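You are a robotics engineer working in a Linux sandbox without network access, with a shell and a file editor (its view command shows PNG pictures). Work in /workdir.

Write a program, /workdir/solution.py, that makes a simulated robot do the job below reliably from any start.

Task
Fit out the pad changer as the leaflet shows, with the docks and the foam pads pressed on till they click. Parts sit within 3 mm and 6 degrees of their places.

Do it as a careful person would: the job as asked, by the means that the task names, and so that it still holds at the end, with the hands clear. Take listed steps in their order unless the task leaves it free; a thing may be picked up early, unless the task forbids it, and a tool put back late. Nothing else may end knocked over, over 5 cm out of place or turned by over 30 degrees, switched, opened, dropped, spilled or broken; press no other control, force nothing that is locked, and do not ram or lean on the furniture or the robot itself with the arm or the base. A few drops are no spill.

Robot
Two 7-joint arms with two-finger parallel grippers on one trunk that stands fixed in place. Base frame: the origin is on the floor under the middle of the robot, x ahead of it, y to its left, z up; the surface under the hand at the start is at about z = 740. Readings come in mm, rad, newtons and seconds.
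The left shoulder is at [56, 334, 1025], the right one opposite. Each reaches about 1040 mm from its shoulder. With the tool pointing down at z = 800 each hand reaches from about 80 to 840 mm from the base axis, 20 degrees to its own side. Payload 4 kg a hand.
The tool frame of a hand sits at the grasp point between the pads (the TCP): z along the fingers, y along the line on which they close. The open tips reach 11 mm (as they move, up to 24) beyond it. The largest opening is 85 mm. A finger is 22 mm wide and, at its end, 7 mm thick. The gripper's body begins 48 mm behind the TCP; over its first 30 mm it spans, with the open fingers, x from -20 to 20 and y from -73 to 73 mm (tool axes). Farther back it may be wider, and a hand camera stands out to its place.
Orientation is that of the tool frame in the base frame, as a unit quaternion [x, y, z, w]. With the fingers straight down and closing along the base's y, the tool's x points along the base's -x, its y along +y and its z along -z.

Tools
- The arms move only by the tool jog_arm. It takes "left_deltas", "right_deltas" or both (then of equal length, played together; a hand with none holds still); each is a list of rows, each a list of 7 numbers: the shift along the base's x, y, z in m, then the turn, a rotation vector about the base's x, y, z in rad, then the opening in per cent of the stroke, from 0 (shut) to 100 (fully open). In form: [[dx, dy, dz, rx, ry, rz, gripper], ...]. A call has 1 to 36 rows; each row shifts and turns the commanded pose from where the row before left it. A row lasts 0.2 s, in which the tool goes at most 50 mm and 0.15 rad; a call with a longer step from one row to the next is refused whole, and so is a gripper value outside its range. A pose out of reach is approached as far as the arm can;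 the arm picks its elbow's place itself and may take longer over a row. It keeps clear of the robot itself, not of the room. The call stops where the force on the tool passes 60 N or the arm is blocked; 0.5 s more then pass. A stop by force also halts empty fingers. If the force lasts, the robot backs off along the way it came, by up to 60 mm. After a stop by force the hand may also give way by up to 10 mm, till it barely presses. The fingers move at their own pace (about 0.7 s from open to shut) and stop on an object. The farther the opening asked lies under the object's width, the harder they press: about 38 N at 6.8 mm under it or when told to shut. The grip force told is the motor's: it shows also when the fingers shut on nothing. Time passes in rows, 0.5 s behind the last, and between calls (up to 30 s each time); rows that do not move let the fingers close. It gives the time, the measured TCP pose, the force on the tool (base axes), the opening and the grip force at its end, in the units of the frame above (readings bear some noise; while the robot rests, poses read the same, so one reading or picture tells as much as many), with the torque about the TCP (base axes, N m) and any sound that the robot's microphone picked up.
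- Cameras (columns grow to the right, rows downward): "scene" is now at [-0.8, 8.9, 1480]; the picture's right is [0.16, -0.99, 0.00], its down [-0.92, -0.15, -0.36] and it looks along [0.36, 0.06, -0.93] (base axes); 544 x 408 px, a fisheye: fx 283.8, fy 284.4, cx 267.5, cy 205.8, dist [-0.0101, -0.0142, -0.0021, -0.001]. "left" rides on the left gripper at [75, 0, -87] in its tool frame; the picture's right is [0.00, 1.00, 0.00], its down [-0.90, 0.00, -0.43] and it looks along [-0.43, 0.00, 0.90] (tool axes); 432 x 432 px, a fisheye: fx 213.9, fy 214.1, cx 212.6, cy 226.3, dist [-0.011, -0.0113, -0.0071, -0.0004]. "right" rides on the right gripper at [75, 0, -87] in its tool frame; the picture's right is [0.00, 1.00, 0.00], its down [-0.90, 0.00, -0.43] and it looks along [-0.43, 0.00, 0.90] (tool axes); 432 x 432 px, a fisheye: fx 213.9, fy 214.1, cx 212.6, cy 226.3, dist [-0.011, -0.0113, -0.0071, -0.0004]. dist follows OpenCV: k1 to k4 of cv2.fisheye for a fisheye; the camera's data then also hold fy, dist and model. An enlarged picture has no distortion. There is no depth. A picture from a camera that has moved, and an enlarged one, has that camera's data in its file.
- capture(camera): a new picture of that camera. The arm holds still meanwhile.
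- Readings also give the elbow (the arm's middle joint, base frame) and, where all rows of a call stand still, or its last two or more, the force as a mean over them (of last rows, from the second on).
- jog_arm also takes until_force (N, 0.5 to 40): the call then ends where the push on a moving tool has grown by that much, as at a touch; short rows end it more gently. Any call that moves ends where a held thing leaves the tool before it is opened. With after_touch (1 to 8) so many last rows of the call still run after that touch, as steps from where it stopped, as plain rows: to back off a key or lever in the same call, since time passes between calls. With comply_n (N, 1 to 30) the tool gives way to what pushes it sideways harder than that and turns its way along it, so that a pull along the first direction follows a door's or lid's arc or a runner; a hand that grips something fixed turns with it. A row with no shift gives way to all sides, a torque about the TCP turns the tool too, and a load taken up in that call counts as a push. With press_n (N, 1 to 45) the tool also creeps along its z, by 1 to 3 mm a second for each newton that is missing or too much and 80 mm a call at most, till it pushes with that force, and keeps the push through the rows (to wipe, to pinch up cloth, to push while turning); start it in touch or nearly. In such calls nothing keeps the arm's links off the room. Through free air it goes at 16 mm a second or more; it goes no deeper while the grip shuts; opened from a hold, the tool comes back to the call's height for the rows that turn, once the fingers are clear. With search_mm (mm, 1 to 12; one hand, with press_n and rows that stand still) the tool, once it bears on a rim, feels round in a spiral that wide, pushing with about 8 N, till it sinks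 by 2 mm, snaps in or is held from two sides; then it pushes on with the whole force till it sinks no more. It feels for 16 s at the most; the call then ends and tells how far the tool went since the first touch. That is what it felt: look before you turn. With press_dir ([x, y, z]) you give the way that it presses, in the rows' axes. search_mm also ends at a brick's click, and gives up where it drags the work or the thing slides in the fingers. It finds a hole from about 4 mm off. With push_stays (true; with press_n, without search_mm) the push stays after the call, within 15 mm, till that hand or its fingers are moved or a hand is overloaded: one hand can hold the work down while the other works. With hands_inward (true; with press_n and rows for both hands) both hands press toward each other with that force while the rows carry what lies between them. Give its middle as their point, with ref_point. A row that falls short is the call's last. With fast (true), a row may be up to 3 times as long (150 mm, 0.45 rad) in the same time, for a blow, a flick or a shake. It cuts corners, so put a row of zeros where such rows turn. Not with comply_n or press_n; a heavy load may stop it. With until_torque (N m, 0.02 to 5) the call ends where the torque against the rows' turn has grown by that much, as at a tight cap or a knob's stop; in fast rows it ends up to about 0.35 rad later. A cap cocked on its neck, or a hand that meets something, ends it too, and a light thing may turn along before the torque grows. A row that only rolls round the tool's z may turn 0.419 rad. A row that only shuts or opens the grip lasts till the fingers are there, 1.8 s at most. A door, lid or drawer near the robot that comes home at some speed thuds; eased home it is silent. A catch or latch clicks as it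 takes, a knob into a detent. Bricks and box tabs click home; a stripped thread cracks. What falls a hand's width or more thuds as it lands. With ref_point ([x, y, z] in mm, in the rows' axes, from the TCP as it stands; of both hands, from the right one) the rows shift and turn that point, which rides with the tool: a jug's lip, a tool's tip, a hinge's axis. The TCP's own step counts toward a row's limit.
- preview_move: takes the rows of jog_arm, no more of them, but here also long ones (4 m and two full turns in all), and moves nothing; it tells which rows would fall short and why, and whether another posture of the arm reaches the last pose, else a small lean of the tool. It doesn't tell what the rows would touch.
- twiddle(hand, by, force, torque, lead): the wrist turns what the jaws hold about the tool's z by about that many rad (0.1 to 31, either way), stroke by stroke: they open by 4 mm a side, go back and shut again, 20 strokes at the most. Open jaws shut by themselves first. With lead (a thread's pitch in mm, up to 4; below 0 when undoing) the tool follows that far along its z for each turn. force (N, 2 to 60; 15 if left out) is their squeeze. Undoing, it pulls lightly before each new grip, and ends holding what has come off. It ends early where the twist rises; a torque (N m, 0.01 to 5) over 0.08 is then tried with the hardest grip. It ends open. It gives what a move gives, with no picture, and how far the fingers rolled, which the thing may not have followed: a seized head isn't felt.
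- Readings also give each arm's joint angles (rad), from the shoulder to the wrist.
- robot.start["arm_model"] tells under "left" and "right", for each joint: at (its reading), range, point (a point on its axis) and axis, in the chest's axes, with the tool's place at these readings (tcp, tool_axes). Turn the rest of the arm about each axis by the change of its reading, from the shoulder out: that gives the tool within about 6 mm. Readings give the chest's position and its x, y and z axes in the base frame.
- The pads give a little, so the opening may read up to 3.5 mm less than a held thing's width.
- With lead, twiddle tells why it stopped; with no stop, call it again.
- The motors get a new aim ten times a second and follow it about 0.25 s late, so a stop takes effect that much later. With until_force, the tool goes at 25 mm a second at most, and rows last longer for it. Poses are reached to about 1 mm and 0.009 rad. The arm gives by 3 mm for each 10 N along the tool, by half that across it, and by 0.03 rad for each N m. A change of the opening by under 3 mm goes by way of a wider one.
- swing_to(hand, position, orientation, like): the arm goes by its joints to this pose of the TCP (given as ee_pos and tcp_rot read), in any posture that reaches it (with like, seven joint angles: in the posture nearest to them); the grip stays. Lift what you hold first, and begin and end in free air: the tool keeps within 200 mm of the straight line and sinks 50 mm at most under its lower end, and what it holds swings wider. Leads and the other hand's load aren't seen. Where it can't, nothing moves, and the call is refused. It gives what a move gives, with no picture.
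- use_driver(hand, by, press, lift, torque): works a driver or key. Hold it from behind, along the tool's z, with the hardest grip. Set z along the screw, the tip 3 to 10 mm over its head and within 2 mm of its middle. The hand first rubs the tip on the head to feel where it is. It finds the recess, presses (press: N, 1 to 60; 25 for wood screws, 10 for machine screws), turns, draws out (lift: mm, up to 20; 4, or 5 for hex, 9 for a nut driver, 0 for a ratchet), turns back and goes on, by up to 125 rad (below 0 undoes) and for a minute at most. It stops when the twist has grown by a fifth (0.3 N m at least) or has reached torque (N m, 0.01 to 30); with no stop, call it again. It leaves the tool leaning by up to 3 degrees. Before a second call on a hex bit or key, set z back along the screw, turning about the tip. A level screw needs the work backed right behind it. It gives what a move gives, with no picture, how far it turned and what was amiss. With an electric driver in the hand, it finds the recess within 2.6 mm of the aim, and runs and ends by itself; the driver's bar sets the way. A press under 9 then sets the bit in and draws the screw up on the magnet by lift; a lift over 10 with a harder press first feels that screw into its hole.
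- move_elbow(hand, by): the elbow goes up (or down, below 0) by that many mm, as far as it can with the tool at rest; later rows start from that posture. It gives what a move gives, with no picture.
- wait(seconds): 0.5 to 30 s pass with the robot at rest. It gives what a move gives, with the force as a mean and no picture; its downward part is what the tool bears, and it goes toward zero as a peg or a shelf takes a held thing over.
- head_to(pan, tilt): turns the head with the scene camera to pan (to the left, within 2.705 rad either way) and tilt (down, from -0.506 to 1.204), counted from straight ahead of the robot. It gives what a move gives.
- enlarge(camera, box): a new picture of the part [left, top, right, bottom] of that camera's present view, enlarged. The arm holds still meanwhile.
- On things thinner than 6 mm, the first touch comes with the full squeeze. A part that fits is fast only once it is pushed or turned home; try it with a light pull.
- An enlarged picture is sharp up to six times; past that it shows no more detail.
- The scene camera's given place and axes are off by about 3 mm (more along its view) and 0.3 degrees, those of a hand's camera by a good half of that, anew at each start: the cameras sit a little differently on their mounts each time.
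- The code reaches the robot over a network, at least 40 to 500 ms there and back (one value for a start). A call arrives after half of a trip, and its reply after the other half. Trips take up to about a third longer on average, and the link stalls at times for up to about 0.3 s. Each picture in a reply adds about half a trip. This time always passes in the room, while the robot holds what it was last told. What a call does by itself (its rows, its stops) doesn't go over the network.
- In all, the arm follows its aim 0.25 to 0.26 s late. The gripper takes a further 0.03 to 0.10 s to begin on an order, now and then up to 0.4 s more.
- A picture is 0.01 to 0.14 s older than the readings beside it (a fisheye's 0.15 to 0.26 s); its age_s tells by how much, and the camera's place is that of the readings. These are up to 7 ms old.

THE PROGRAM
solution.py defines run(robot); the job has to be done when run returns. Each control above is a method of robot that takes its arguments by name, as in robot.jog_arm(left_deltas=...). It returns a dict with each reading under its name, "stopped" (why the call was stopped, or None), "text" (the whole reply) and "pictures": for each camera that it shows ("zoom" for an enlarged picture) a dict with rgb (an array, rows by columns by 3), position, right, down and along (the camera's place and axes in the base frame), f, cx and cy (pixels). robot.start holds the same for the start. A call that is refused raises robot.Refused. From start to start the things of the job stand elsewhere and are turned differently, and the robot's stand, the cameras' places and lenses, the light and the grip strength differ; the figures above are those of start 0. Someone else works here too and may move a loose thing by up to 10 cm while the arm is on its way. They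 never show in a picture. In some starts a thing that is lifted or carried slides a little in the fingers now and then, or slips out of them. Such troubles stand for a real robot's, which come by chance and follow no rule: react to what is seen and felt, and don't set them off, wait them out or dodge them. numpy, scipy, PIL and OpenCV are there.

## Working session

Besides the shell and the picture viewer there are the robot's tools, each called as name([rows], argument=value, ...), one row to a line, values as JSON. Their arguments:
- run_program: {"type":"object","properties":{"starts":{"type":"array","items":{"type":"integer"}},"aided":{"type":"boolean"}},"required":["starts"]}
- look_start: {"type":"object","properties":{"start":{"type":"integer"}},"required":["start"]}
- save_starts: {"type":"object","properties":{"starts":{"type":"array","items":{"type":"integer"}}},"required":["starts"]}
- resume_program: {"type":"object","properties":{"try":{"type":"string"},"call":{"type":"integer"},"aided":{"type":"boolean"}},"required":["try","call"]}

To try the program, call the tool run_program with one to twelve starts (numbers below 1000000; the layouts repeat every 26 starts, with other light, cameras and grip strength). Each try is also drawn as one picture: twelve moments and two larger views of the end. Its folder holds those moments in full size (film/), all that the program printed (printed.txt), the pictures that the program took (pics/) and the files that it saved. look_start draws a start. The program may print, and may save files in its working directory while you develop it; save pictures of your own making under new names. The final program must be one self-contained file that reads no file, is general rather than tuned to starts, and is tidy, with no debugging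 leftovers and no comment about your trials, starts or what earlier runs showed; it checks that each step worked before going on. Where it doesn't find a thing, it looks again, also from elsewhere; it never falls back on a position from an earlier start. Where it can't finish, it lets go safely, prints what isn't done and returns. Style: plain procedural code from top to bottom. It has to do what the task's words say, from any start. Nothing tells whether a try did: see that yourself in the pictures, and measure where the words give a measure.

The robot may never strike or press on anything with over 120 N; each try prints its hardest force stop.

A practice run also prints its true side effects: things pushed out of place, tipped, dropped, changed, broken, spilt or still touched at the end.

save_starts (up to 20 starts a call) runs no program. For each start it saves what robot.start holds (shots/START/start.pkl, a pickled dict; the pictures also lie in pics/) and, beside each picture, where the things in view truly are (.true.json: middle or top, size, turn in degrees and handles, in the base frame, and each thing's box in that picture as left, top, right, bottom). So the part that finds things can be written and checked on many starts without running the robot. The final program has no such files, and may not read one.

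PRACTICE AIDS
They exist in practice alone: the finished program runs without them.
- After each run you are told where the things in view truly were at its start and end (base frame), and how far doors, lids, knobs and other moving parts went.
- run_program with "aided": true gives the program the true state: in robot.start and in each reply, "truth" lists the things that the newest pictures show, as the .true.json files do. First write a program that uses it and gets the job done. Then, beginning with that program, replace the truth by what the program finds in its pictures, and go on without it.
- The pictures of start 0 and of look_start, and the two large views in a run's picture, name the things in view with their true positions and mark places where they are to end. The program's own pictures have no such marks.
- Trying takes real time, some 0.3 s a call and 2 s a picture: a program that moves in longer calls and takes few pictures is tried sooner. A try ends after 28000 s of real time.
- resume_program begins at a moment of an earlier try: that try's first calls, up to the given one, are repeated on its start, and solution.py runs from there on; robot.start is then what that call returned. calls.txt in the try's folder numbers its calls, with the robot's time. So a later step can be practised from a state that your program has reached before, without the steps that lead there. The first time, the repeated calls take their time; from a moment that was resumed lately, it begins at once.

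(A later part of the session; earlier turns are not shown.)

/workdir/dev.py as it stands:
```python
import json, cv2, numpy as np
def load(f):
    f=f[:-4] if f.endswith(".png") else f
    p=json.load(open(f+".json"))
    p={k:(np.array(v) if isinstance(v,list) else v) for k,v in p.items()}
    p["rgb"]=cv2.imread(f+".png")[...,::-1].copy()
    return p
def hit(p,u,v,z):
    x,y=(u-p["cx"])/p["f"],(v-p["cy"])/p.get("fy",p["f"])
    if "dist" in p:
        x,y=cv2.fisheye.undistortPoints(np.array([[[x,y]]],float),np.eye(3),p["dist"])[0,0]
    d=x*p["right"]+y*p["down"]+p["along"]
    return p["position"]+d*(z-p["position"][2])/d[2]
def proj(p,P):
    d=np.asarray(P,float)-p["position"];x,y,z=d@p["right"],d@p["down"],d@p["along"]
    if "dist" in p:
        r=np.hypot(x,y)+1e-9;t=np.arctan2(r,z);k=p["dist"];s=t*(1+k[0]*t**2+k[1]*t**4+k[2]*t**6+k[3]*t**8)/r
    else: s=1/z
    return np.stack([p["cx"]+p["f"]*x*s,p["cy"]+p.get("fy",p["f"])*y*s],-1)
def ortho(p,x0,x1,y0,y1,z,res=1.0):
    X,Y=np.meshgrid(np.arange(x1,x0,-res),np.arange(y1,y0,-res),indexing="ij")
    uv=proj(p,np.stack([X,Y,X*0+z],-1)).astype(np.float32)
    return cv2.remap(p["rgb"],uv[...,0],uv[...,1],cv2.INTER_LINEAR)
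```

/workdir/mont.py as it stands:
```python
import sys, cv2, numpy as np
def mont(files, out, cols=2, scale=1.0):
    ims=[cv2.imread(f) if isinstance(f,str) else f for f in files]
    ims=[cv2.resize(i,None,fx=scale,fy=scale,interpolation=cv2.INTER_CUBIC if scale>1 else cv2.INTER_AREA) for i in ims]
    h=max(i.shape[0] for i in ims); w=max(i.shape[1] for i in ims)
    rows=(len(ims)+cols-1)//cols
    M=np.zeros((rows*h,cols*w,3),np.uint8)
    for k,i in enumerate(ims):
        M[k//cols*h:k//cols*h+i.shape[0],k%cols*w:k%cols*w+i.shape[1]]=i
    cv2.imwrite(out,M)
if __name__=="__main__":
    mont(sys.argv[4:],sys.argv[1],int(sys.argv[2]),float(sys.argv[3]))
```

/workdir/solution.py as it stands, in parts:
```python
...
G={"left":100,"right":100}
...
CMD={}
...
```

View /workdir/v/a.png

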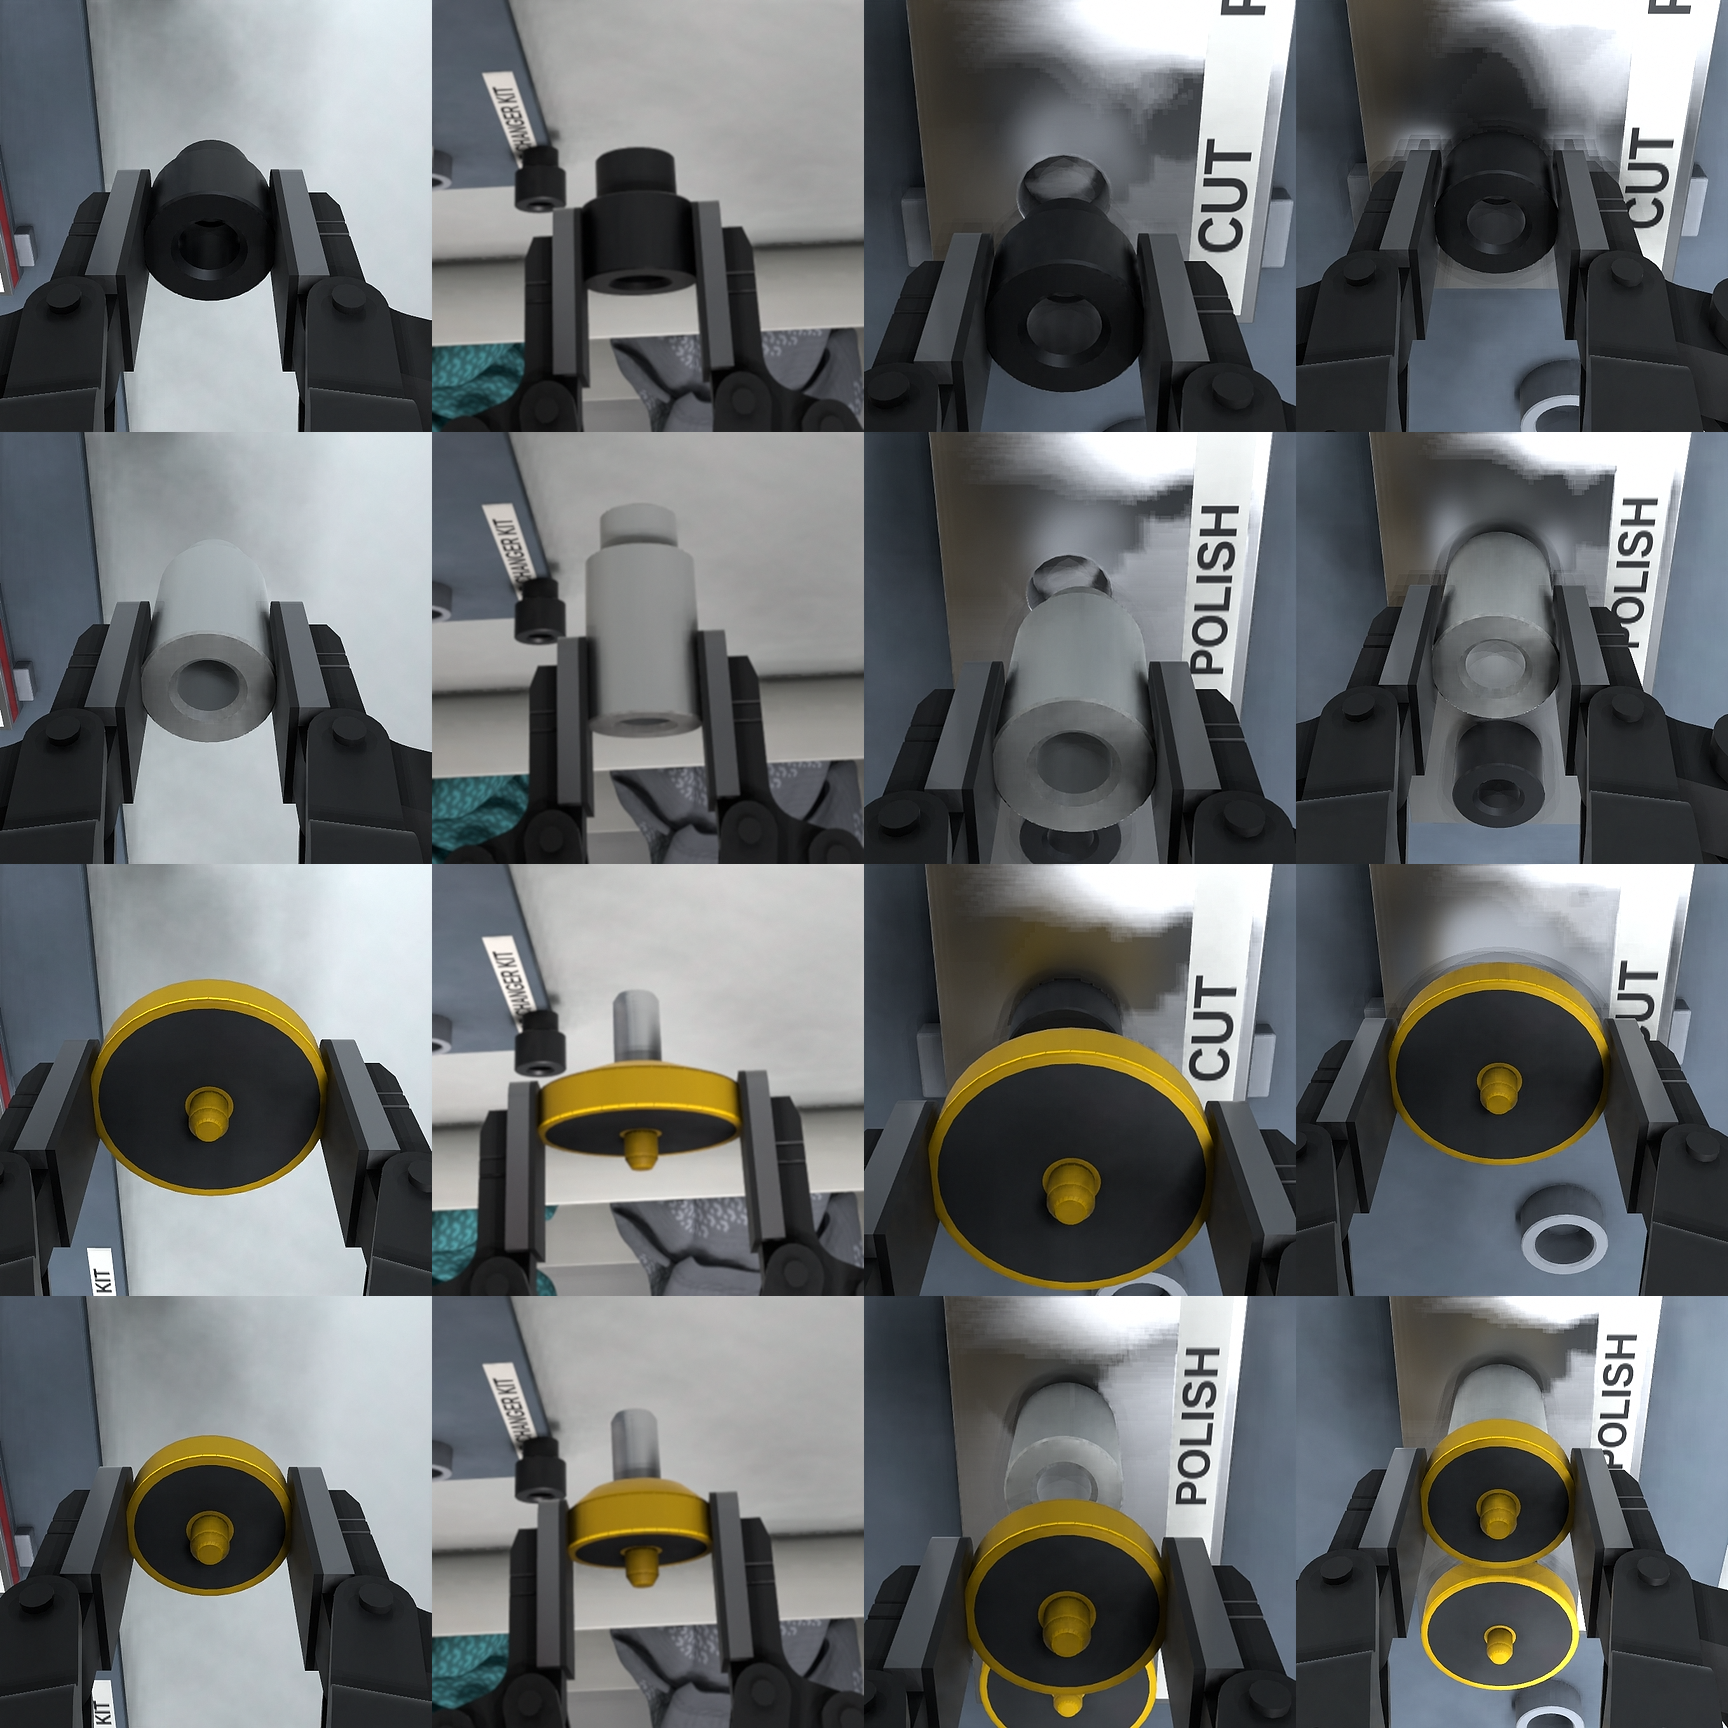

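```bash
cd /workdir; grep -m2 "out of reach" runs/005_start0/printed.txt | cut -c180-; python3 -c "
from dev import *
from mont import mont
ims=[]
for s in (7,9,12,4):
    p=load(f'shots/{s}/pics/000_scene'); im=ortho(p,0,1300,-1200,1200,740,3)[...,::-1].copy()
    for y in range(-1200,1201,200): cv2.line(im,(int((1200-y)/3),0),(int((1200-y)/3),433),(0,0,255) if y==0 else (0,255,255),1)
    for x in range(0,1301,200): cv2.line(im,(0,int((1300-x)/3)),(800,int((1300-x)/3)),(0,255,255),1)
    ims.append(im)
mont(ims,'v/a.png',2)
"
```

```text
3.1 None ['right hand out of reach, approached as far as the arm can: row 12 (row 12: joint 6, 7 at its end (1 is at the shoulder); short by 2.0 mm and 0.052 rad)']
0.0 t 4.7 None ['right hand out of reach, approached as far as the arm can: row 5 (row 5: joint 6, 7 at its end (1 is at the shoulder); short by 12.0 mm and 0.105 rad)']
```

View /workdir/v/a.png

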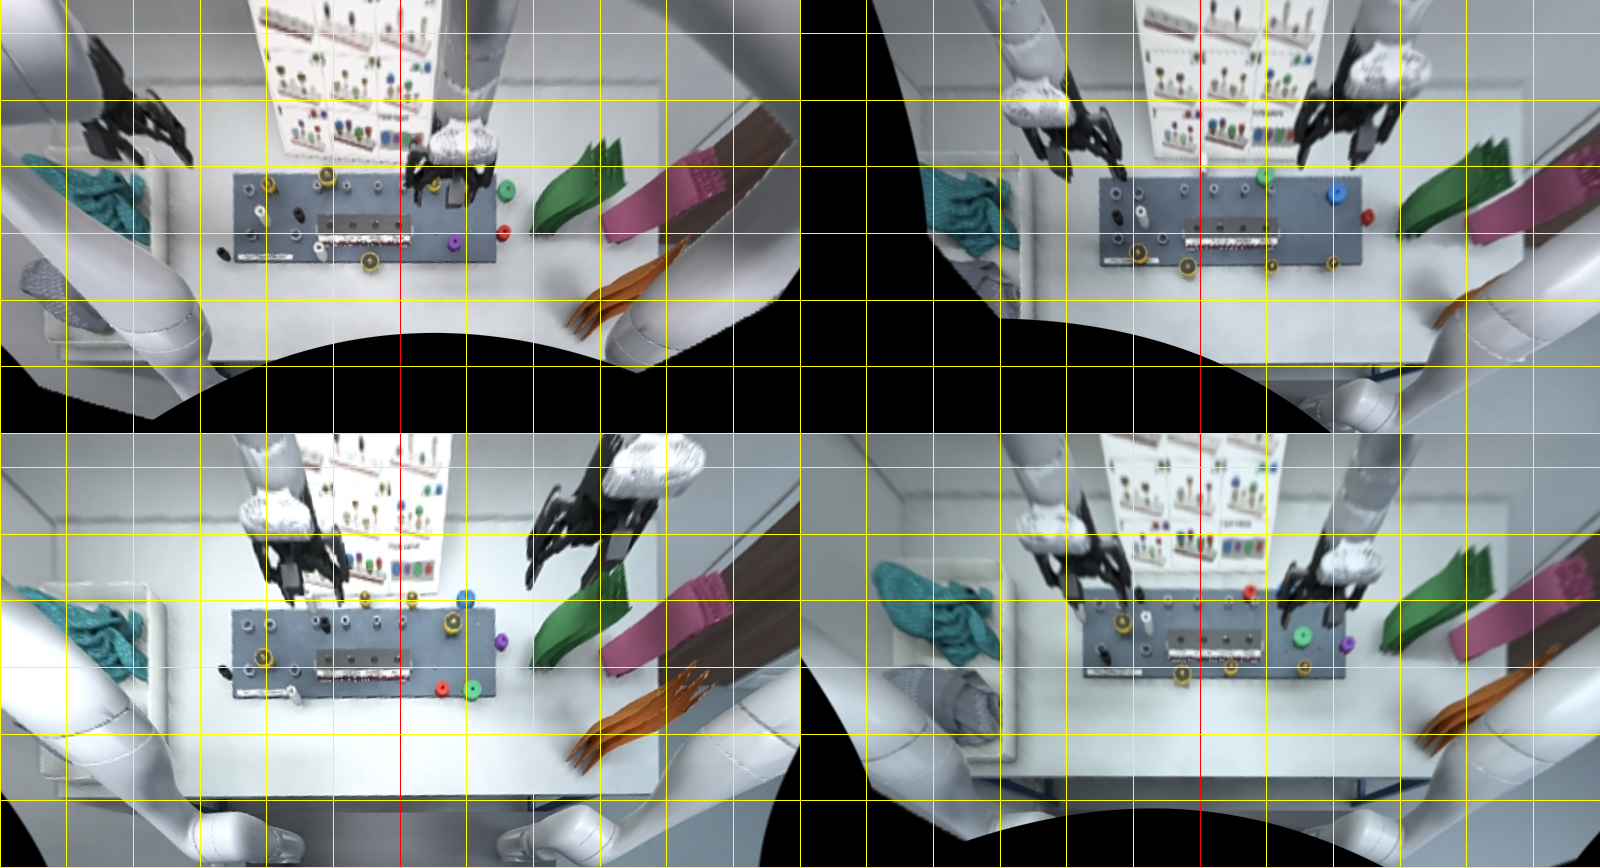

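```bash
cd /workdir; cat > lib2.py <<'EOF'
import numpy as np, pickle, time, cv2
from scipy.spatial.transform import Rotation as Rot
S={}; LOG=[]; CMD={}; G={"left":100,"right":100}; MOUNT={}
SIDE={"left":1,"right":-1}
DOWN=np.diag([-1.,1,-1])
def upd(r):
    S.update({k:v for k,v in r.items() if k!="pictures"}); return r
def pose(h): return np.array(S[h+"_ee_pos"],float), Rot.from_quat(S[h+"_tcp_rot"]).as_matrix()
def att(yaw,lean): return Rot.from_rotvec([lean[1],-lean[0],0]).as_matrix()@Rot.from_euler("z",yaw).as_matrix()@DOWN
def init(robot):
    upd(robot.start)
    for h in G:
        p,R=pose(h); CMD[h]=(p,0.,np.zeros(2))
        c=robot.start["pictures"][h]
        MOUNT[h]=(R.T@(c["position"]-p),R.T@np.stack([c["right"],c["down"],c["along"]],1))
def rows(h,p,yaw,lean,n=None):
    p0,y0,l0=CMD[h]; p=np.array(p,float); lean=np.array(lean,float)
    n=n or int(max(1,np.ceil(np.linalg.norm(p-p0)/45),np.ceil((abs(yaw-y0)+np.linalg.norm(lean-l0))/0.14)))
    out=[];R0=att(y0,l0)
    for i in range(1,n+1):
        R=att(y0+(yaw-y0)*i/n,l0+(lean-l0)*i/n)
        out.append([*((p-p0)/n/1000),*Rot.from_matrix(R@R0.T).as_rotvec(),G[h]]);R0=R
    CMD[h]=(p,yaw,lean)
    return out
def say(tag,r,h):
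    extra=[l for l in r["text"].split("\n") if not l.startswith(("left_","right_","chest","head pan","time:")) and "joints allow" not in l]
    print(tag,"pos",S[h+"_ee_pos"],"F",S[h+"_wrist_force"],"gap",S[h+"_finger_gap"],"t",S["time"],r["stopped"],extra)
def go(robot,h,p,yaw=None,lean=None,g=None,n=None,**kw):
    if g is not None: G[h]=g
    if yaw is None: yaw=CMD[h][1]
    if lean is None: lean=CMD[h][2]
    rr=rows(h,p,yaw,lean,n)
    for i in range(0,len(rr),36): r=upd(robot.jog_arm(**{h+"_deltas":rr[i:i+36]},**kw))
    LOG.append((h,CMD[h],S[h+"_ee_pos"],S[h+"_tcp_rot"],S[h+"_joint angles"],S[h+"_elbow"]))
    say("go %s %s %.2f %s"%(h,np.round(p,1),yaw,np.round(lean,2)),r,h)
    return r
def zoom(robot,h,P,size,scene=None):
    if h=="scene": c=scene; pos=c["position"]; A=np.stack([c["right"],c["down"],c["along"]],1); lim=45
    else:
        c=robot.start["pictures"][h]; p,R=pose(h); pos=p+R@MOUNT[h][0]; A=R@MOUNT[h][1]; lim=36
    d=np.array(P)-pos;x,y,z=d@A
    rr=np.hypot(x,y);th=np.arctan2(rr,z);k=c["dist"]
    td=th*(1+k[0]*th**2+k[1]*th**4+k[2]*th**6+k[3]*th**8)
    u,v=c["cx"]+c["f"]*td*x/rr,c["cy"]+c["fy"]*td*y/rr
    s=max(lim,c["f"]*size/2/np.linalg.norm(d))
    r=upd(robot.enlarge(camera=h,box=[int(u-s),int(v-s),int(u+s),int(v+s)]))
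    return r["pictures"]["zoom"]
def view(h,P,back,dyaw,extra=0):
    sh=np.array([56,334*SIDE[h],1025.]); P=np.array(P,float)
    e=(P-sh)[:2]; e/=np.linalg.norm(e)
    for l in np.arange(extra,0.9,0.05):
        z=np.array([*(e*np.sin(l)),-np.cos(l)])
        if np.linalg.norm(P-z*(back+310)-sh)<690: break
    return P-z*back, np.arctan2(e[1],e[0])+SIDE[h]*dyaw, e*l
EOF
cat lib2.py - > solution.py <<'EOF'
def run(robot):
    init(robot); t0=time.time()
    D={"truth":robot.start["truth"],"head":[],"base":{},"parts":[],"mount":MOUNT}
    B=np.array([t for t in D["truth"] if "base" in t["name"]][0]["centre"])
    def park(h):
        p=CMD[h][0]
        go(robot,h,[p[0]*0.5+200,p[1]*0.7,max(p[2],1100)])
        go(robot,h,[250,SIDE[h]*350,1150],SIDE[h]*0.5,[0,0])
    for h in G: park(h)
    upd(robot.head_to(pan=0.0,tilt=0.85))
    sc=robot.capture(camera="scene")["pictures"]["scene"]; D["scene"]=sc
    for dy in (-360,-120,120,360):
        D["head"].append(zoom(robot,"scene",[B[0]+30,B[1]+dy,750],370,sc))
    D["leaflet"]=zoom(robot,"scene",[B[0]+280,B[1],860],470,sc)
    for h in G:
        D["base"][h]=[]
        go(robot,h,[450,SIDE[h]*200,1050])
        for dyaw,extra in ((0.3,0),(1.8,0.0),(3.2,0.3)):
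            p,yaw,lean=view(h,B+[0,0,9],150,dyaw,extra)
            go(robot,h,p,yaw,lean)
            D["base"][h].append(zoom(robot,h,B+[0,0,9],290))
        for t in sorted(D["truth"],key=lambda t:SIDE[h]*t["centre"][1]):
            if "changer" in t["name"] or (t["centre"][1]>0)!=(h=="left"): continue
            P=np.array(t["centre"]); pics=[]
            for back,dyaw in ((130,0.3),(105,1.6))[::1 if len(D["parts"])%2 else -1]:
                go(robot,h,*view(h,P,back,dyaw))
                pics.append(zoom(robot,h,P+np.random.uniform(-8,8,3),130))
            D["parts"].append((t,h,pics))
        park(h)
    D["log"]=LOG; D["arm"]=robot.start["arm_model"]
    pickle.dump(D,open("data.pkl","wb"))
    print("real",time.time()-t0)
EOF
```

```text
(no output)
```

run_program(starts=[8,2], aided=true)

```text
start 8: the program ran to its end; ended at 115 s after 77 calls; force stops 0; side effects: none; picture: runs/006_start8/film.png
truly, at the start (base frame, mm): large backing plate middle [779.0, 426.0, 761.0], turned -107.0 degrees; small backing plate middle [484.0, -280.0, 754.0], turned -160.0 degrees; large backing plate middle [496.0, 318.0, 761.0], turned 119.0 degrees; small backing plate middle [668.0, 276.0, 771.0], turned 24.0 degrees; short dock middle [707.0, 162.0, 765.0], turned 115.0 degrees; blue spot pad middle [552.0, -165.0, 760.0], turned 156.0 degrees; tall dock middle [447.0, 391.0, 754.0], turned -96.0 degrees; purple spot pad middle [582.0, -327.0, 760.0], turned -46.0 degrees; short dock middle [697.0, 483.0, 754.0], turned -178.0 degrees; green spot pad middle [657.0, -164.0, 760.0], turned -141.0 degrees; tall dock middle [735.0, 333.0, 776.0], turned -140.0 degrees; red spot pad middle [775.0, -248.0, 757.0], turned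 106.0 degrees; pad changer base middle [590.0, 55.0, 759.0], turned -90.0 degrees; pad changer kit board middle [635.0, 55.0, 756.0], turned -90.0 degrees; pad changer leaflet middle [889.0, 50.0, 873.0], turned -93.0 degrees
truly, at the end (base frame, mm): large backing plate middle [779.0, 426.0, 761.0], turned -107.0 degrees; small backing plate middle [484.0, -280.0, 754.0], turned -160.0 degrees; large backing plate middle [496.0, 318.0, 761.0], turned 119.0 degrees; small backing plate middle [668.0, 276.0, 771.0], turned 24.0 degrees; short dock middle [707.0, 162.0, 765.0], turned 115.0 degrees; blue spot pad middle [552.0, -165.0, 760.0], turned 156.0 degrees; tall dock middle [447.0, 391.0, 754.0], turned -96.0 degrees; purple spot pad middle [582.0, -327.0, 760.0], turned -46.0 degrees; short dock middle [697.0, 483.0, 754.0], turned -178.0 degrees; green spot pad middle [657.0, -164.0, 760.0], turned -141.0 degrees; tall dock middle [735.0, 333.0, 776.0], turned -140.0 degrees; red spot pad middle [775.0, -248.0, 757.0], turned 106.0 degrees
889.5] 0.43 [0.15 0.02] pos [796.8, 403.2, 896.3] F [-0.4, 0.1, 0.9] gap 85.2 t 54.7 None []
go left [763.4 424.  864.8] 1.73 [0.15 0.02] pos [802.3, 400.9, 871.3] F [-0.2, 0.3, 0.1] gap 85.2 t 57.9 None []
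go left [697. 483. 859.] 1.83 [0. 0.] pos [730.9, 460.3, 866.7] F [-0.4, -0.7, 0.8] gap 85.2 t 59.5 None []
go left [697. 483. 884.] 0.53 [0. 0.] pos [734.9, 460.2, 890.6] F [-0.1, 0.1, 0.0] gap 85.2 t 62.6 None []
go left [ 548.5  338.1 1100. ] 0.53 [0. 0.] pos [584.9, 314.4, 1105.4] F [-0.3, -0.8, -0.1] gap 85.2 t 65.9 None []
go left [ 250  350 1150] 0.50 [0 0] pos [287.1, 325.1, 1151.0] F [-1.0, -0.6, -0.1] gap 85.2 t 68.1 None []
go right [ 450 -200 1050] -0.50 [0. 0.] pos [449.3, -203.0, 1053.2] F [0.3, -0.1, 0.0] gap 85.2 t 70.8 None []
go right [583.9  50.6 917.8] 0.33 [0.04 0.03] pos [580.9, 51.8, 921.6] F [0.9, -0.8, 0.5] gap 85.2 t 73.2 None []
go right [583.9  50.6 917.8] -1.17 [0.04 0.03] pos [583.5, 51.4, 918.7] F [0.7, 0.1, -1.1] gap 85.2 t 77.2 None []
go right [554.2  28.9 911.3] -2.57 [0.24 0.18] pos [553.6, 29.8, 911.5] F [-0.6, 0.0, 0.0] gap 85.2 t 80.8 None []
go right [ 657. -164.  890.] -0.02 [0. 0.] pos [656.1, -164.3, 890.7] F [0.0, -0.2, -0.2] gap 85.2 t 86.1 None []
go right [ 657. -164.  865.] -1.32 [0. 0.] pos [655.6, -163.0, 866.5] F [0.4, 0.2, 0.8] gap 85.2 t 89.2 None []
go right [ 552. -165.  865.] -1.27 [0. 0.] pos [552.5, -164.6, 867.8] F [-1.0, -0.1, 1.1] gap 85.2 t 91.0 None []
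go right [ 552. -165.  890.] 0.03 [0. 0.] pos [551.2, -164.6, 890.7] F [-0.8, 0.1, -0.5] gap 85.2 t 94.1 None []
go right [ 755.7 -250.3  885.5] -0.18 [0.15 0.02] pos [755.7, -247.3, 888.8] F [0.5, 0.4, 0.3] gap 85.2 t 96.2 None []
go right [ 759.4 -249.9  860.8] -1.48 [0.15 0.02] pos [758.4, -250.3, 861.9] F [-1.1, 1.0, 0.2] gap 85.2 t 99.4 None []
go right [ 484. -280.  859.] -1.47 [0. 0.] pos [480.9, -280.2, 861.8] F [1.1, 0.1, 0.4] gap 85.2 t 102.0 None []
go right [ 484. -280.  884.] -0.17 [0. 0.] pos [483.3, -280.3, 884.3] F [0.1, 0.2, 0.2] gap 85.2 t 105.2 None []
go right [ 582. -327.  890.] -0.29 [0. 0.] pos [581.1, -327.0, 891.0] F [0.1, -0.1, 0.4] gap 85.2 t 106.9 None []
go right [ 582. -327.  865.] -1.59 [0. 0.] pos [583.7, -327.4, 865.8] F [-0.6, -0.1, 0.3] gap 85.2 t 110.0 None []
go right [ 491.  -228.9 1100. ] -1.59 [0. 0.] pos [492.6, -231.3, 1099.6] F [-0.7, 0.4, 0.5] gap 85.2 t 112.6 None []
go right [ 250 -350 1150] -0.50 [0 0] pos [250.4, -347.9, 1150.3] F [-0.4, -0.7, -0.1] gap 85.2 t 115.0 None []
real 110.362140417099

start 2: the program ran to its end; ended at 112 s after 77 calls; force stops 0; side effects: none; picture: runs/006_start2/film.png
truly, at the start (base frame, mm): large backing plate middle [670.0, 334.0, 771.0], turned 61.0 degrees; small backing plate middle [750.0, -184.0, 771.0], turned 90.0 degrees; large backing plate middle [793.0, 188.0, 757.0], turned -113.0 degrees; small backing plate middle [708.0, -70.0, 771.0], turned 91.0 degrees; short dock middle [756.0, 337.0, 765.0], turned 136.0 degrees; blue spot pad middle [490.0, -169.0, 756.0], turned 153.0 degrees; tall dock middle [690.0, 218.0, 776.0], turned -42.0 degrees; purple spot pad middle [666.0, -313.0, 760.0], turned 12.0 degrees; short dock middle [823.0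, 415.0, 755.0], turned 120.0 degrees; green spot pad middle [792.0, -320.0, 750.0], turned -132.0 degrees; tall dock middle [494.0, 258.0, 766.0], turned 88.0 degrees; red spot pad middle [718.0, -408.0, 750.0], turned -167.0 degrees; pad changer base middle [590.0, 5.0, 759.0], turned -90.0 degrees; pad changer kit board middle [635.0, 5.0, 756.0], turned -90.0 degrees
truly, at the end (base frame, mm): large backing plate middle [670.0, 334.0, 771.0], turned 61.0 degrees; small backing plate middle [750.0, -184.0, 771.0], turned 90.0 degrees; large backing plate middle [793.0, 188.0, 757.0], turned -113.0 degrees; small backing plate middle [708.0, -70.0, 771.0], turned 91.0 degrees; short dock middle [756.0, 337.0, 765.0], turned 136.0 degrees; blue spot pad middle [490.0, -169.0, 756.0], turned 153.0 degrees; tall dock middle [690.0, 218.0, 776.0], turned -42.0 degrees; purple spot pad middle [666.0, -313.0, 760.0], turned 12.0 degrees; short dock middle [823.0, 415.0, 755.0], turned 120.0 degrees; green spot pad middle [792.0, -320.0, 750.0], turned -132.0 degrees; tall dock middle [494.0, 258.0, 766.0], turned 88.0 degrees; red spot pad middle [718.0, -408.0, 750.0], turned -167.0 degrees
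.3, 411.5, 880.9] F [-1.1, -0.8, 0.2] gap 85.1 t 49.9 None []
go left [797.2 412.3 856.7] 1.71 [0.25 0.03] pos [796.8, 413.7, 856.8] F [-0.5, -0.3, -0.3] gap 85.1 t 52.9 None []
go left [ 598.6  288.6 1100. ] 1.71 [0.25 0.03] pos [601.0, 286.7, 1098.9] F [0.5, -0.1, 0.5] gap 85.1 t 56.2 None []
go left [ 250  350 1150] 0.50 [0 0] pos [248.8, 348.6, 1150.1] F [0.3, 1.2, 0.5] gap 85.1 t 59.2 None []
go right [ 450 -200 1050] -0.50 [0. 0.] pos [449.0, -197.9, 1048.6] F [-1.4, 0.3, -0.6] gap 85.2 t 61.8 None []
go right [590.   5. 918.] 0.27 [0. 0.] pos [590.3, 6.5, 917.1] F [-1.1, 0.9, -0.2] gap 85.2 t 64.1 None []
go right [590.   5. 918.] -1.23 [0. 0.] pos [589.6, 5.6, 918.3] F [-0.2, 0.3, -0.5] gap 85.2 t 68.1 None []
go right [552.6 -18.8 911.3] -2.63 [0.25 0.16] pos [552.6, -18.3, 911.9] F [0.3, -0.3, 0.0] gap 85.2 t 71.7 None []
go right [698.3 -73.9 875.5] -1.22 [0.09 0.04] pos [698.5, -73.8, 875.0] F [-0.3, -0.5, 0.5] gap 85.2 t 75.3 None []
go right [696.  -74.9 900.4] 0.08 [0.09 0.04] pos [695.3, -74.1, 899.2] F [0.3, 0.3, -1.1] gap 85.2 t 78.4 None []
go right [ 490. -169.  886.] 0.06 [0. 0.] pos [488.3, -170.1, 888.7] F [0.7, 0.6, -0.5] gap 85.2 t 80.5 None []
go right [ 490. -169.  861.] -1.24 [0. 0.] pos [489.6, -169.5, 861.3] F [-0.1, -0.9, 0.6] gap 85.2 t 83.6 None []
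go right [ 739.8 -186.2  875.5] -1.39 [0.1  0.02] pos [738.9, -185.1, 874.6] F [-0.4, 0.8, -0.2] gap 85.2 t 85.8 None []
go right [ 731.  -188.1  899.5] -0.09 [0.15 0.03] pos [730.2, -188.5, 898.8] F [-0.7, 0.3, 0.4] gap 85.2 t 89.0 None []
go right [ 666. -313.  890.] -0.27 [0. 0.] pos [668.4, -316.3, 890.0] F [-0.4, -0.2, 0.2] gap 85.2 t 91.6 None []
go right [ 666. -313.  865.] -1.57 [0. 0.] pos [665.9, -312.9, 863.7] F [0.3, -0.9, 0.0] gap 85.2 t 95.3 None []
go right [ 776.3 -320.3  853.8] -1.58 [0.15 0.  ] pos [776.3, -318.7, 853.9] F [-0.4, 0.1, -0.6] gap 85.2 t 96.9 None []
go right [ 772.6 -320.4  878.5] -0.28 [0.15 0.  ] pos [771.4, -319.9, 877.8] F [0.1, -0.2, -0.5] gap 85.2 t 100.0 None []
go right [ 718. -408.  880.] -0.41 [ 0. -0.] pos [715.1, -406.7, 882.0] F [0.5, -0.1, -0.2] gap 85.2 t 102.3 None []
go right [ 718. -408.  855.] -1.71 [ 0. -0.] pos [717.2, -407.4, 856.3] F [0.0, -0.2, 0.1] gap 85.2 t 106.1 None []
go right [ 559.  -285.6 1100. ] -1.71 [ 0. -0.] pos [555.7, -284.4, 1097.1] F [0.8, 0.2, 0.3] gap 85.2 t 109.5 None []
go right [ 250 -350 1150] -0.50 [0 0] pos [247.6, -350.1, 1148.9] F [-0.5, -0.6, 0.6] gap 85.2 t 112.0 None []
real 113.35262775421143
```

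```bash
cd /workdir; ls runs runs/006*/; grep -v "None \[\]" runs/00[67]*/printed.txt | cut -c1-300
```

```text
runs:
002_start1
003_start0
004_start0
005_start0
006_start2
006_start8

runs/006_start2/:
calls.txt
data.pkl
film
film.png
pics
printed.txt
solution.py

runs/006_start8/:
calls.txt
data.pkl
film
film.png
pics
printed.txt
solution.py
runs/006_start2/printed.txt:real 113.35262775421143
runs/006_start8/printed.txt:go left [590.  55. 918.] 1.32 [ 0. -0.] pos [590.0, 53.4, 918.8] F [-0.7, 0.0, -0.7] gap 85.2 t 19.3 None ['left hand out of reach, approached as far as the arm can: row 3 (row 3: joint 7 at its end (1 is at the shoulder); short by 1.0 mm and 0.122 rad)']
runs/006_start8/printed.txt:go left [550.7  75.5 911.3] 2.72 [ 0.27 -0.14] pos [589.2, 53.4, 919.0] F [-0.5, 0.1, -0.9] gap 85.2 t 20.7 None ['left hand out of reach, approached as far as the arm can: row 1 (row 1: joint 7 at its end (1 is at the shoulder); short by 3.0 mm and 0.105 rad)']
runs/006_start8/printed.txt:real 110.362140417099
```

```bash
cd /workdir; python3 -c "
import pickle,numpy as np
np.set_printoptions(precision=2,suppress=True,linewidth=200)
for s in range(13):
    st=pickle.load(open(f'shots/{s}/start.pkl','rb')); print(s,st['left_ee_pos'],st['left_joint angles'],st['right_ee_pos'],st['right_joint angles'])
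from scipy.spatial.transform import Rotation as Rot
for s in (2,8):
  D=pickle.load(open(f'runs/006_start{s}/data.pkl','rb'))
  for h,cmd,p,q,j,e in D['log'][:45 if s==2 else 10]:
    R=Rot.from_quat(q).as_matrix(); sg=1 if h=='left' else -1
    sh=np.array([60,330*sg,1025]); w=np.array(p)-R[:,2]*309.5; u=(w-sh); d=np.linalg.norm(u);u/=d
    up=np.array([0,0,1])-u*u[2];up/=np.linalg.norm(up); out=np.cross(up,u)*sg
    E=np.array(e)-sh
    print(h[0],np.array(p).round(),'yaw %.2f'%cmd[1],np.array(j),'d %.0f swivel %.0f'%(d,np.degrees(np.arctan2(E@out,E@up))),np.array(e).round())
"
```

```text
0 [460.1, 289.5, 1033.4] [-0.721, 0.536, -1.293, 1.593, 0.52, 1.408, 2.519] [521.9, -151.2, 1012.3] [-0.026, 0.56, -0.679, 1.333, 0.347, 1.367, 2.494]
1 [442.9, 123.9, 1054.6] [0.08, 0.367, -0.599, 1.449, 0.206, 1.391, 2.456] [541.2, -317.2, 1001.4] [-0.576, 0.686, -1.114, 1.405, 0.613, 1.421, 2.609]
2 [544.0, 312.6, 998.2] [-0.421, 0.569, -0.771, 1.405, 0.398, 1.326, 2.773] [513.6, -177.8, 1038.2] [-0.147, 0.532, -0.801, 1.332, 0.377, 1.429, 2.506]
3 [439.1, 136.5, 1049.8] [-0.054, 0.38, -0.761, 1.487, 0.264, 1.381, 2.421] [477.7, -259.6, 1085.3] [-0.548, 0.482, -1.161, 1.395, 0.44, 1.543, 2.564]
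4 [509.6, 189.0, 1023.3] [-0.093, 0.482, -0.632, 1.4, 0.284, 1.351, 2.594] [496.0, -221.6, 998.6] [-0.36, 0.552, -0.97, 1.524, 0.464, 1.311, 2.48]
5 [442.4, 125.6, 1064.1] [0.026, 0.374, -0.681, 1.424, 0.234, 1.426, 2.433] [485.5, -244.6, 1070.2] [-0.506, 0.532, -1.185, 1.401, 0.49, 1.527, 2.494]
6 [529.5, 121.6, 991.4] [0.089, 0.599, -0.583, 1.309, 0.325, 1.328, 2.473] [468.5, -275.7, 1014.2] [-0.691, 0.691, -1.447, 1.607, 0.689, 1.463, 2.334]
7 [518.9, 446.3, 1041.8] [0.346, 0.52, 1.0, 1.388, -0.435, 1.464, -2.505] [453.1, -78.0, 1033.1] [0.349, 0.415, -0.333, 1.398, 0.136, 1.351, 2.456]
8 [494.1, 460.5, 1023.2] [0.34, 0.48, 0.995, 1.503, -0.407, 1.377, -2.461] [537.3, -80.6, 1011.3] [0.26, 0.616, -0.421, 1.164, 0.241, 1.408, 2.491]
9 [508.0, 192.7, 1026.4] [-0.143, 0.492, -0.71, 1.4, 0.319, 1.367, 2.569] [487.0, -241.4, 1070.8] [-0.496, 0.541, -1.192, 1.393, 0.499, 1.534, 2.482]
10 [456.3, 295.7, 1053.6] [-0.74, 0.482, -1.265, 1.559, 0.463, 1.442, 2.588] [372.7, -50.5, 1074.5] [0.586, 0.271, -0.188, 1.456, 0.051, 1.421, 2.365]
11 [501.4, 209.2, 1013.9] [-0.19, 0.476, -0.712, 1.466, 0.314, 1.316, 2.595] [525.5, -137.5, 1015.6] [-0.002, 0.581, -0.696, 1.295, 0.363, 1.391, 2.468]
12 [518.3, 163.2, 1013.8] [-0.066, 0.546, -0.703, 1.358, 0.351, 1.361, 2.505] [476.9, -260.3, 1079.4] [-0.609, 0.595, -1.381, 1.41, 0.583, 1.597, 2.428]
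l [ 473.  220. 1099.] yaw 0.00 [-0.29  0.38 -0.84  1.35  0.28  1.54  2.62] d 574 swivel 22 [ 204.  380. 1416.]
l [ 252.  347. 1148.] yaw 0.50 [-0.69 -0.32 -0.35  1.76 -0.11  1.68  2.98] d 473 swivel -15 [ -47.  250. 1425.]
r [ 456. -124. 1100.] yaw 0.00 [-0.04  0.43 -0.84  1.28  0.32  1.57  2.39] d 589 swivel 26 [ 235. -345. 1409.]
r [ 250. -349. 1150.] yaw -0.50 [-0.6  -0.31 -0.29  1.75 -0.09  1.68  2.95] d 475 swivel -11 [ -52. -265. 1426.]
l [ 449.  199. 1049.] yaw 0.50 [-0.25  0.35 -0.8   1.54  0.25  1.36  2.07] d 528 swivel 19 [ 194.  372. 1423.]
l [590.   6. 919.] yaw -0.25 [ 0.26  0.97 -0.78  0.94  0.62  1.44  2.52] d 655 swivel 39 [ 393.  249. 1267.]
l [589.   5. 917.] yaw 1.25 [ 0.35  0.91 -0.5   0.95  0.39  1.37  1.13] d 654 swivel 25 [ 370.  223. 1286.]
l [551.  29. 910.] yaw 2.65 [ 0.44  0.57 -0.17  1.59  0.15  0.69 -0.18] d 519 swivel 7 [ 268.  239. 1379.]
l [771. 193. 858.] yaw 1.40 [ 0.04  1.07 -0.46  0.79  0.45  1.16  1.36] d 678 swivel 25 [ 431.  320. 1230.]
l [767. 194. 884.] yaw 0.10 [-0.02  1.07 -0.67  0.78  0.64  1.23  2.59] d 678 swivel 36 [ 427.  343. 1228.]
l [687. 219. 904.] yaw 0.12 [-0.08  0.99 -0.72  0.89  0.59  1.42  2.55] d 662 swivel 37 [ 408.  362. 1254.]
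l [689. 218. 881.] yaw 1.42 [ 0.01  0.97 -0.45  0.91  0.38  1.33  1.35] d 661 swivel 24 [ 407.  334. 1264.]
l [495. 263. 871.] yaw 1.43 [-0.18  0.57 -0.5   1.78  0.35  0.88  1.24] d 467 swivel 17 [ 282.  377. 1380.]
l [493. 259. 897.] yaw 0.13 [-0.41  0.65 -0.9   1.74  0.58  1.03  2.32] d 474 swivel 31 [ 287.  436. 1361.]
l [670. 336. 900.] yaw 0.30 [-0.32  0.95 -0.76  1.03  0.61  1.36  2.51] d 639 swivel 38 [ 382.  440. 1267.]
l [669. 334. 876.] yaw 1.60 [-0.21  0.9  -0.47  1.08  0.38  1.24  1.32] d 630 swivel 23 [ 380.  404. 1287.]
l [746. 339. 869.] yaw 1.60 [-0.17  1.03 -0.45  0.83  0.41  1.25  1.37] d 673 swivel 24 [ 412.  394. 1246.]
l [743. 338. 895.] yaw 0.30 [-0.23  1.04 -0.69  0.81  0.62  1.34  2.58] d 675 swivel 37 [ 410.  421. 1240.]
l [792. 412. 881.] yaw 0.41 [-0.32  1.09 -0.67  0.77  0.64  1.19  2.59] d 681 swivel 36 [ 411.  451. 1223.]
l [797. 414. 857.] yaw 1.71 [-0.25  1.07 -0.43  0.79  0.43  1.09  1.37] d 678 swivel 23 [ 416.  426. 1230.]
l [ 601.  287. 1099.] yaw 1.71 [-0.23  0.43 -0.55  1.24  0.32  1.3   1.13] d 598 swivel 17 [ 223.  373. 1411.]
l [ 249.  349. 1150.] yaw 0.50 [-0.65 -0.32 -0.32  1.76 -0.1   1.69  2.97] d 474 swivel -13 [ -52.  256. 1424.]
r [ 449. -198. 1049.] yaw -0.50 [-0.19  0.33 -0.72  1.54  0.22  1.35  2.1 ] d 529 swivel 17 [ 188. -363. 1425.]
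r [590.   6. 917.] yaw 0.27 [ 0.31  0.97 -0.72  0.9   0.58  1.44  2.55] d 660 swivel 37 [ 390. -236. 1265.]
r [590.   6. 918.] yaw -1.23 [ 0.4   0.91 -0.42  0.91  0.33  1.38  1.17] d 660 swivel 21 [ 364. -206. 1288.]
r [553. -18. 912.] yaw -2.63 [ 0.48  0.58 -0.12  1.57  0.12  0.69 -0.14] d 523 swivel 6 [ 264. -230. 1378.]
r [698. -74. 875.] yaw -1.22 [ 0.23  1.03 -0.45  0.81  0.41  1.27  1.37] d 676 swivel 24 [ 409. -253. 1244.]
r [695. -74. 899.] yaw 0.08 [ 0.18  1.04 -0.67  0.78  0.59  1.36  2.59] d 679 swivel 36 [ 416. -273. 1240.]
r [ 488. -170.  889.] yaw 0.06 [-0.12  0.64 -0.75  1.7   0.51  1.    2.4 ] d 487 swivel 27 [ 310. -368. 1368.]
r [ 490. -170.  861.] yaw -1.24 [ 0.1   0.6  -0.38  1.72  0.28  0.87  1.29] d 482 swivel 14 [ 297. -312. 1374.]
r [ 739. -185.  875.] yaw -1.39 [ 0.11  1.04 -0.32  0.75  0.29  1.29  1.43] d 684 swivel 18 [ 418. -296. 1238.]
r [ 730. -188.  899.] yaw -0.09 [ 0.    0.98 -0.56  0.88  0.5   1.24  2.61] d 664 swivel 29 [ 407. -335. 1260.]
r [ 668. -316.  890.] yaw -0.27 [-0.22  0.9  -0.55  1.07  0.44  1.28  2.6 ] d 633 swivel 27 [ 382. -407. 1289.]
r [ 666. -313.  864.] yaw -1.57 [-0.09  0.88 -0.25  1.12  0.21  1.17  1.42] d 624 swivel 13 [ 378. -364. 1297.]
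r [ 776. -319.  854.] yaw -1.58 [-0.06  1.07 -0.23  0.74  0.22  1.2   1.46] d 685 swivel 14 [ 423. -356. 1228.]
r [ 771. -320.  878.] yaw -0.28 [-0.13  1.06 -0.47  0.74  0.43  1.26  2.68] d 684 swivel 26 [ 422. -384. 1234.]
r [ 715. -407.  882.] yaw -0.41 [-0.26  1.03 -0.45  0.77  0.39  1.41  2.68] d 682 swivel 25 [ 406. -428. 1238.]
r [ 717. -407.  856.] yaw -1.71 [-0.19  1.03 -0.21  0.8   0.18  1.33  1.47] d 677 swivel 13 [ 413. -404. 1243.]
r [ 556. -284. 1097.] yaw -1.71 [-0.07  0.47 -0.28  1.1   0.12  1.59  1.25] d 628 swivel 11 [ 252. -348. 1401.]
r [ 248. -350. 1149.] yaw -0.50 [-0.29 -0.3  -0.1   1.77 -0.04  1.67  2.83] d 472 swivel -3 [ -65. -300. 1425.]
l [ 448.  325. 1103.] yaw 0.00 [ 0.81  0.25  1.05  1.5  -0.21  1.51 -2.91] d 548 swivel -18 [ 140.  255. 1430.]
l [ 248.  349. 1151.] yaw 0.50 [ 1.7   0.53  2.6   1.78 -0.28  1.81 -2.74] d 474 swivel -51 [  49.  116. 1385.]
r [ 470.  -54. 1102.] yaw 0.00 [ 0.34  0.48 -0.46  1.1   0.21  1.61  2.4 ] d 627 swivel 17 [ 245. -272. 1400.]
r [ 250. -349. 1150.] yaw -0.50 [-0.17 -0.29 -0.04  1.76 -0.01  1.67  2.77] d 474 swivel -1 [ -59. -315. 1428.]
l [ 447.  201. 1049.] yaw 0.50 [ 1.21  0.85  1.87  1.59 -0.82  1.78 -3.06] d 528 swivel -73 [ 187.   35. 1296.]
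l [591.  54. 919.] yaw -0.18 [ 0.98  1.11  1.44  1.1  -1.1   1.67 -2.85] d 634 swivel -70 [ 280.   21. 1205.]
l [590.  53. 919.] yaw 1.32 [ 0.98  1.34  1.89  1.12 -1.49  1.95 -3.06] d 631 swivel -100 [ 302.   -1. 1116.]
l [589.  53. 919.] yaw 2.72 [ 0.98  1.34  1.89  1.12 -1.49  1.95 -3.05] d 630 swivel -100 [ 300.   -4. 1117.]
l [740. 143. 875.] yaw 1.34 [ 0.66  1.35  1.63  0.56 -1.22  1.67 -1.93] d 710 swivel -90 [ 394.   87. 1109.]
l [738. 142. 900.] yaw 0.04 [ 0.83  1.21  1.51  1.16 -1.36  1.34 -0.23] d 623 swivel -76 [ 335.   44. 1170.]
```

```bash
cd /workdir; python3 - <<'EOF'
s=open('lib2.py').read()
s=s.replace('''    n=n or int(max(1,np.ceil(np.linalg.norm(p-p0)/45),np.ceil((abs(yaw-y0)+np.linalg.norm(lean-l0))/0.14)))
    out=[];R0=att(y0,l0)
    for i in range(1,n+1):
        R=att(y0+(yaw-y0)*i/n,l0+(lean-l0)*i/n)
        out.append([*((p-p0)/n/1000),*Rot.from_matrix(R@R0.T).as_rotvec(),G[h]]);R0=R
''','''    if n: w=np.ones(n)
    else:
        n=int(max(1,np.ceil(np.linalg.norm(p-p0)/48),np.ceil((abs(yaw-y0)+np.linalg.norm(lean-l0))/0.145)))
        w=np.array([1.]*(n-1)+[.65,.3,.05,0])
    w/=w.sum()
    out=[];R0=att(y0,l0)
    for k,c in zip(w,np.cumsum(w)):
        R=att(y0+(yaw-y0)*c,l0+(lean-l0)*c)
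        out.append([*((p-p0)*k/1000),*Rot.from_matrix(R@R0.T).as_rotvec(),G[h]]);R0=R
''')
s=s.replace('''    r=upd(robot.enlarge(camera=h,box=[int(u-s),int(v-s),int(u+s),int(v+s)]))
''','''    old=pose(h)[0] if h!="scene" else None
    r=upd(robot.enlarge(camera=h,box=[int(u-s),int(v-s),int(u+s),int(v+s)]))
    if h!="scene": print("drift",np.round(pose(h)[0]-old,1))
''')
open('lib2.py','w').write(s)
t=open('solution.py').read()
t=t[t.index("def run(robot)"):]
t=t.replace('''    for h in G: park(h)
''','''    for h in G:
        go(robot,h,[*CMD[h][0][:2],1120])
        R=att(SIDE[h]*1.5,[0,0])
        r=upd(robot.swing_to(hand=h,position=[270,SIDE[h]*340,1150],orientation=list(Rot.from_matrix(R).as_quat()),like=[-0.2,-0.25,-0.2,1.75,-0.05,1.65,1.6]))
        say("swing %s"%S[h+"_joint angles"],r,h); CMD[h]=(np.array([270,SIDE[h]*340,1150.]),SIDE[h]*1.5,np.zeros(2))
''').replace("go(robot,h,[250,SIDE[h]*350,1150],SIDE[h]*0.5,[0,0])","go(robot,h,[270,SIDE[h]*340,1150],SIDE[h]*1.5,[0,0])")
t=t.replace("((0.3,0),(1.8,0.0),(3.2,0.3))","((0.5,0),(2.0,0.0),(3.5,0.3))").replace("((130,0.3),(105,1.6))","((130,0.6),(105,1.9))")
t=t.replace('''    for h in G:
        D["base"]''','''    D["right"]=zoom(robot,"scene",[B[0]-80,B[1]-620,850],650,sc)
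    for h in G:
        D["base"]''')
open('solution.py','w').write(s+t)
EOF
```

```text
(no output)
```

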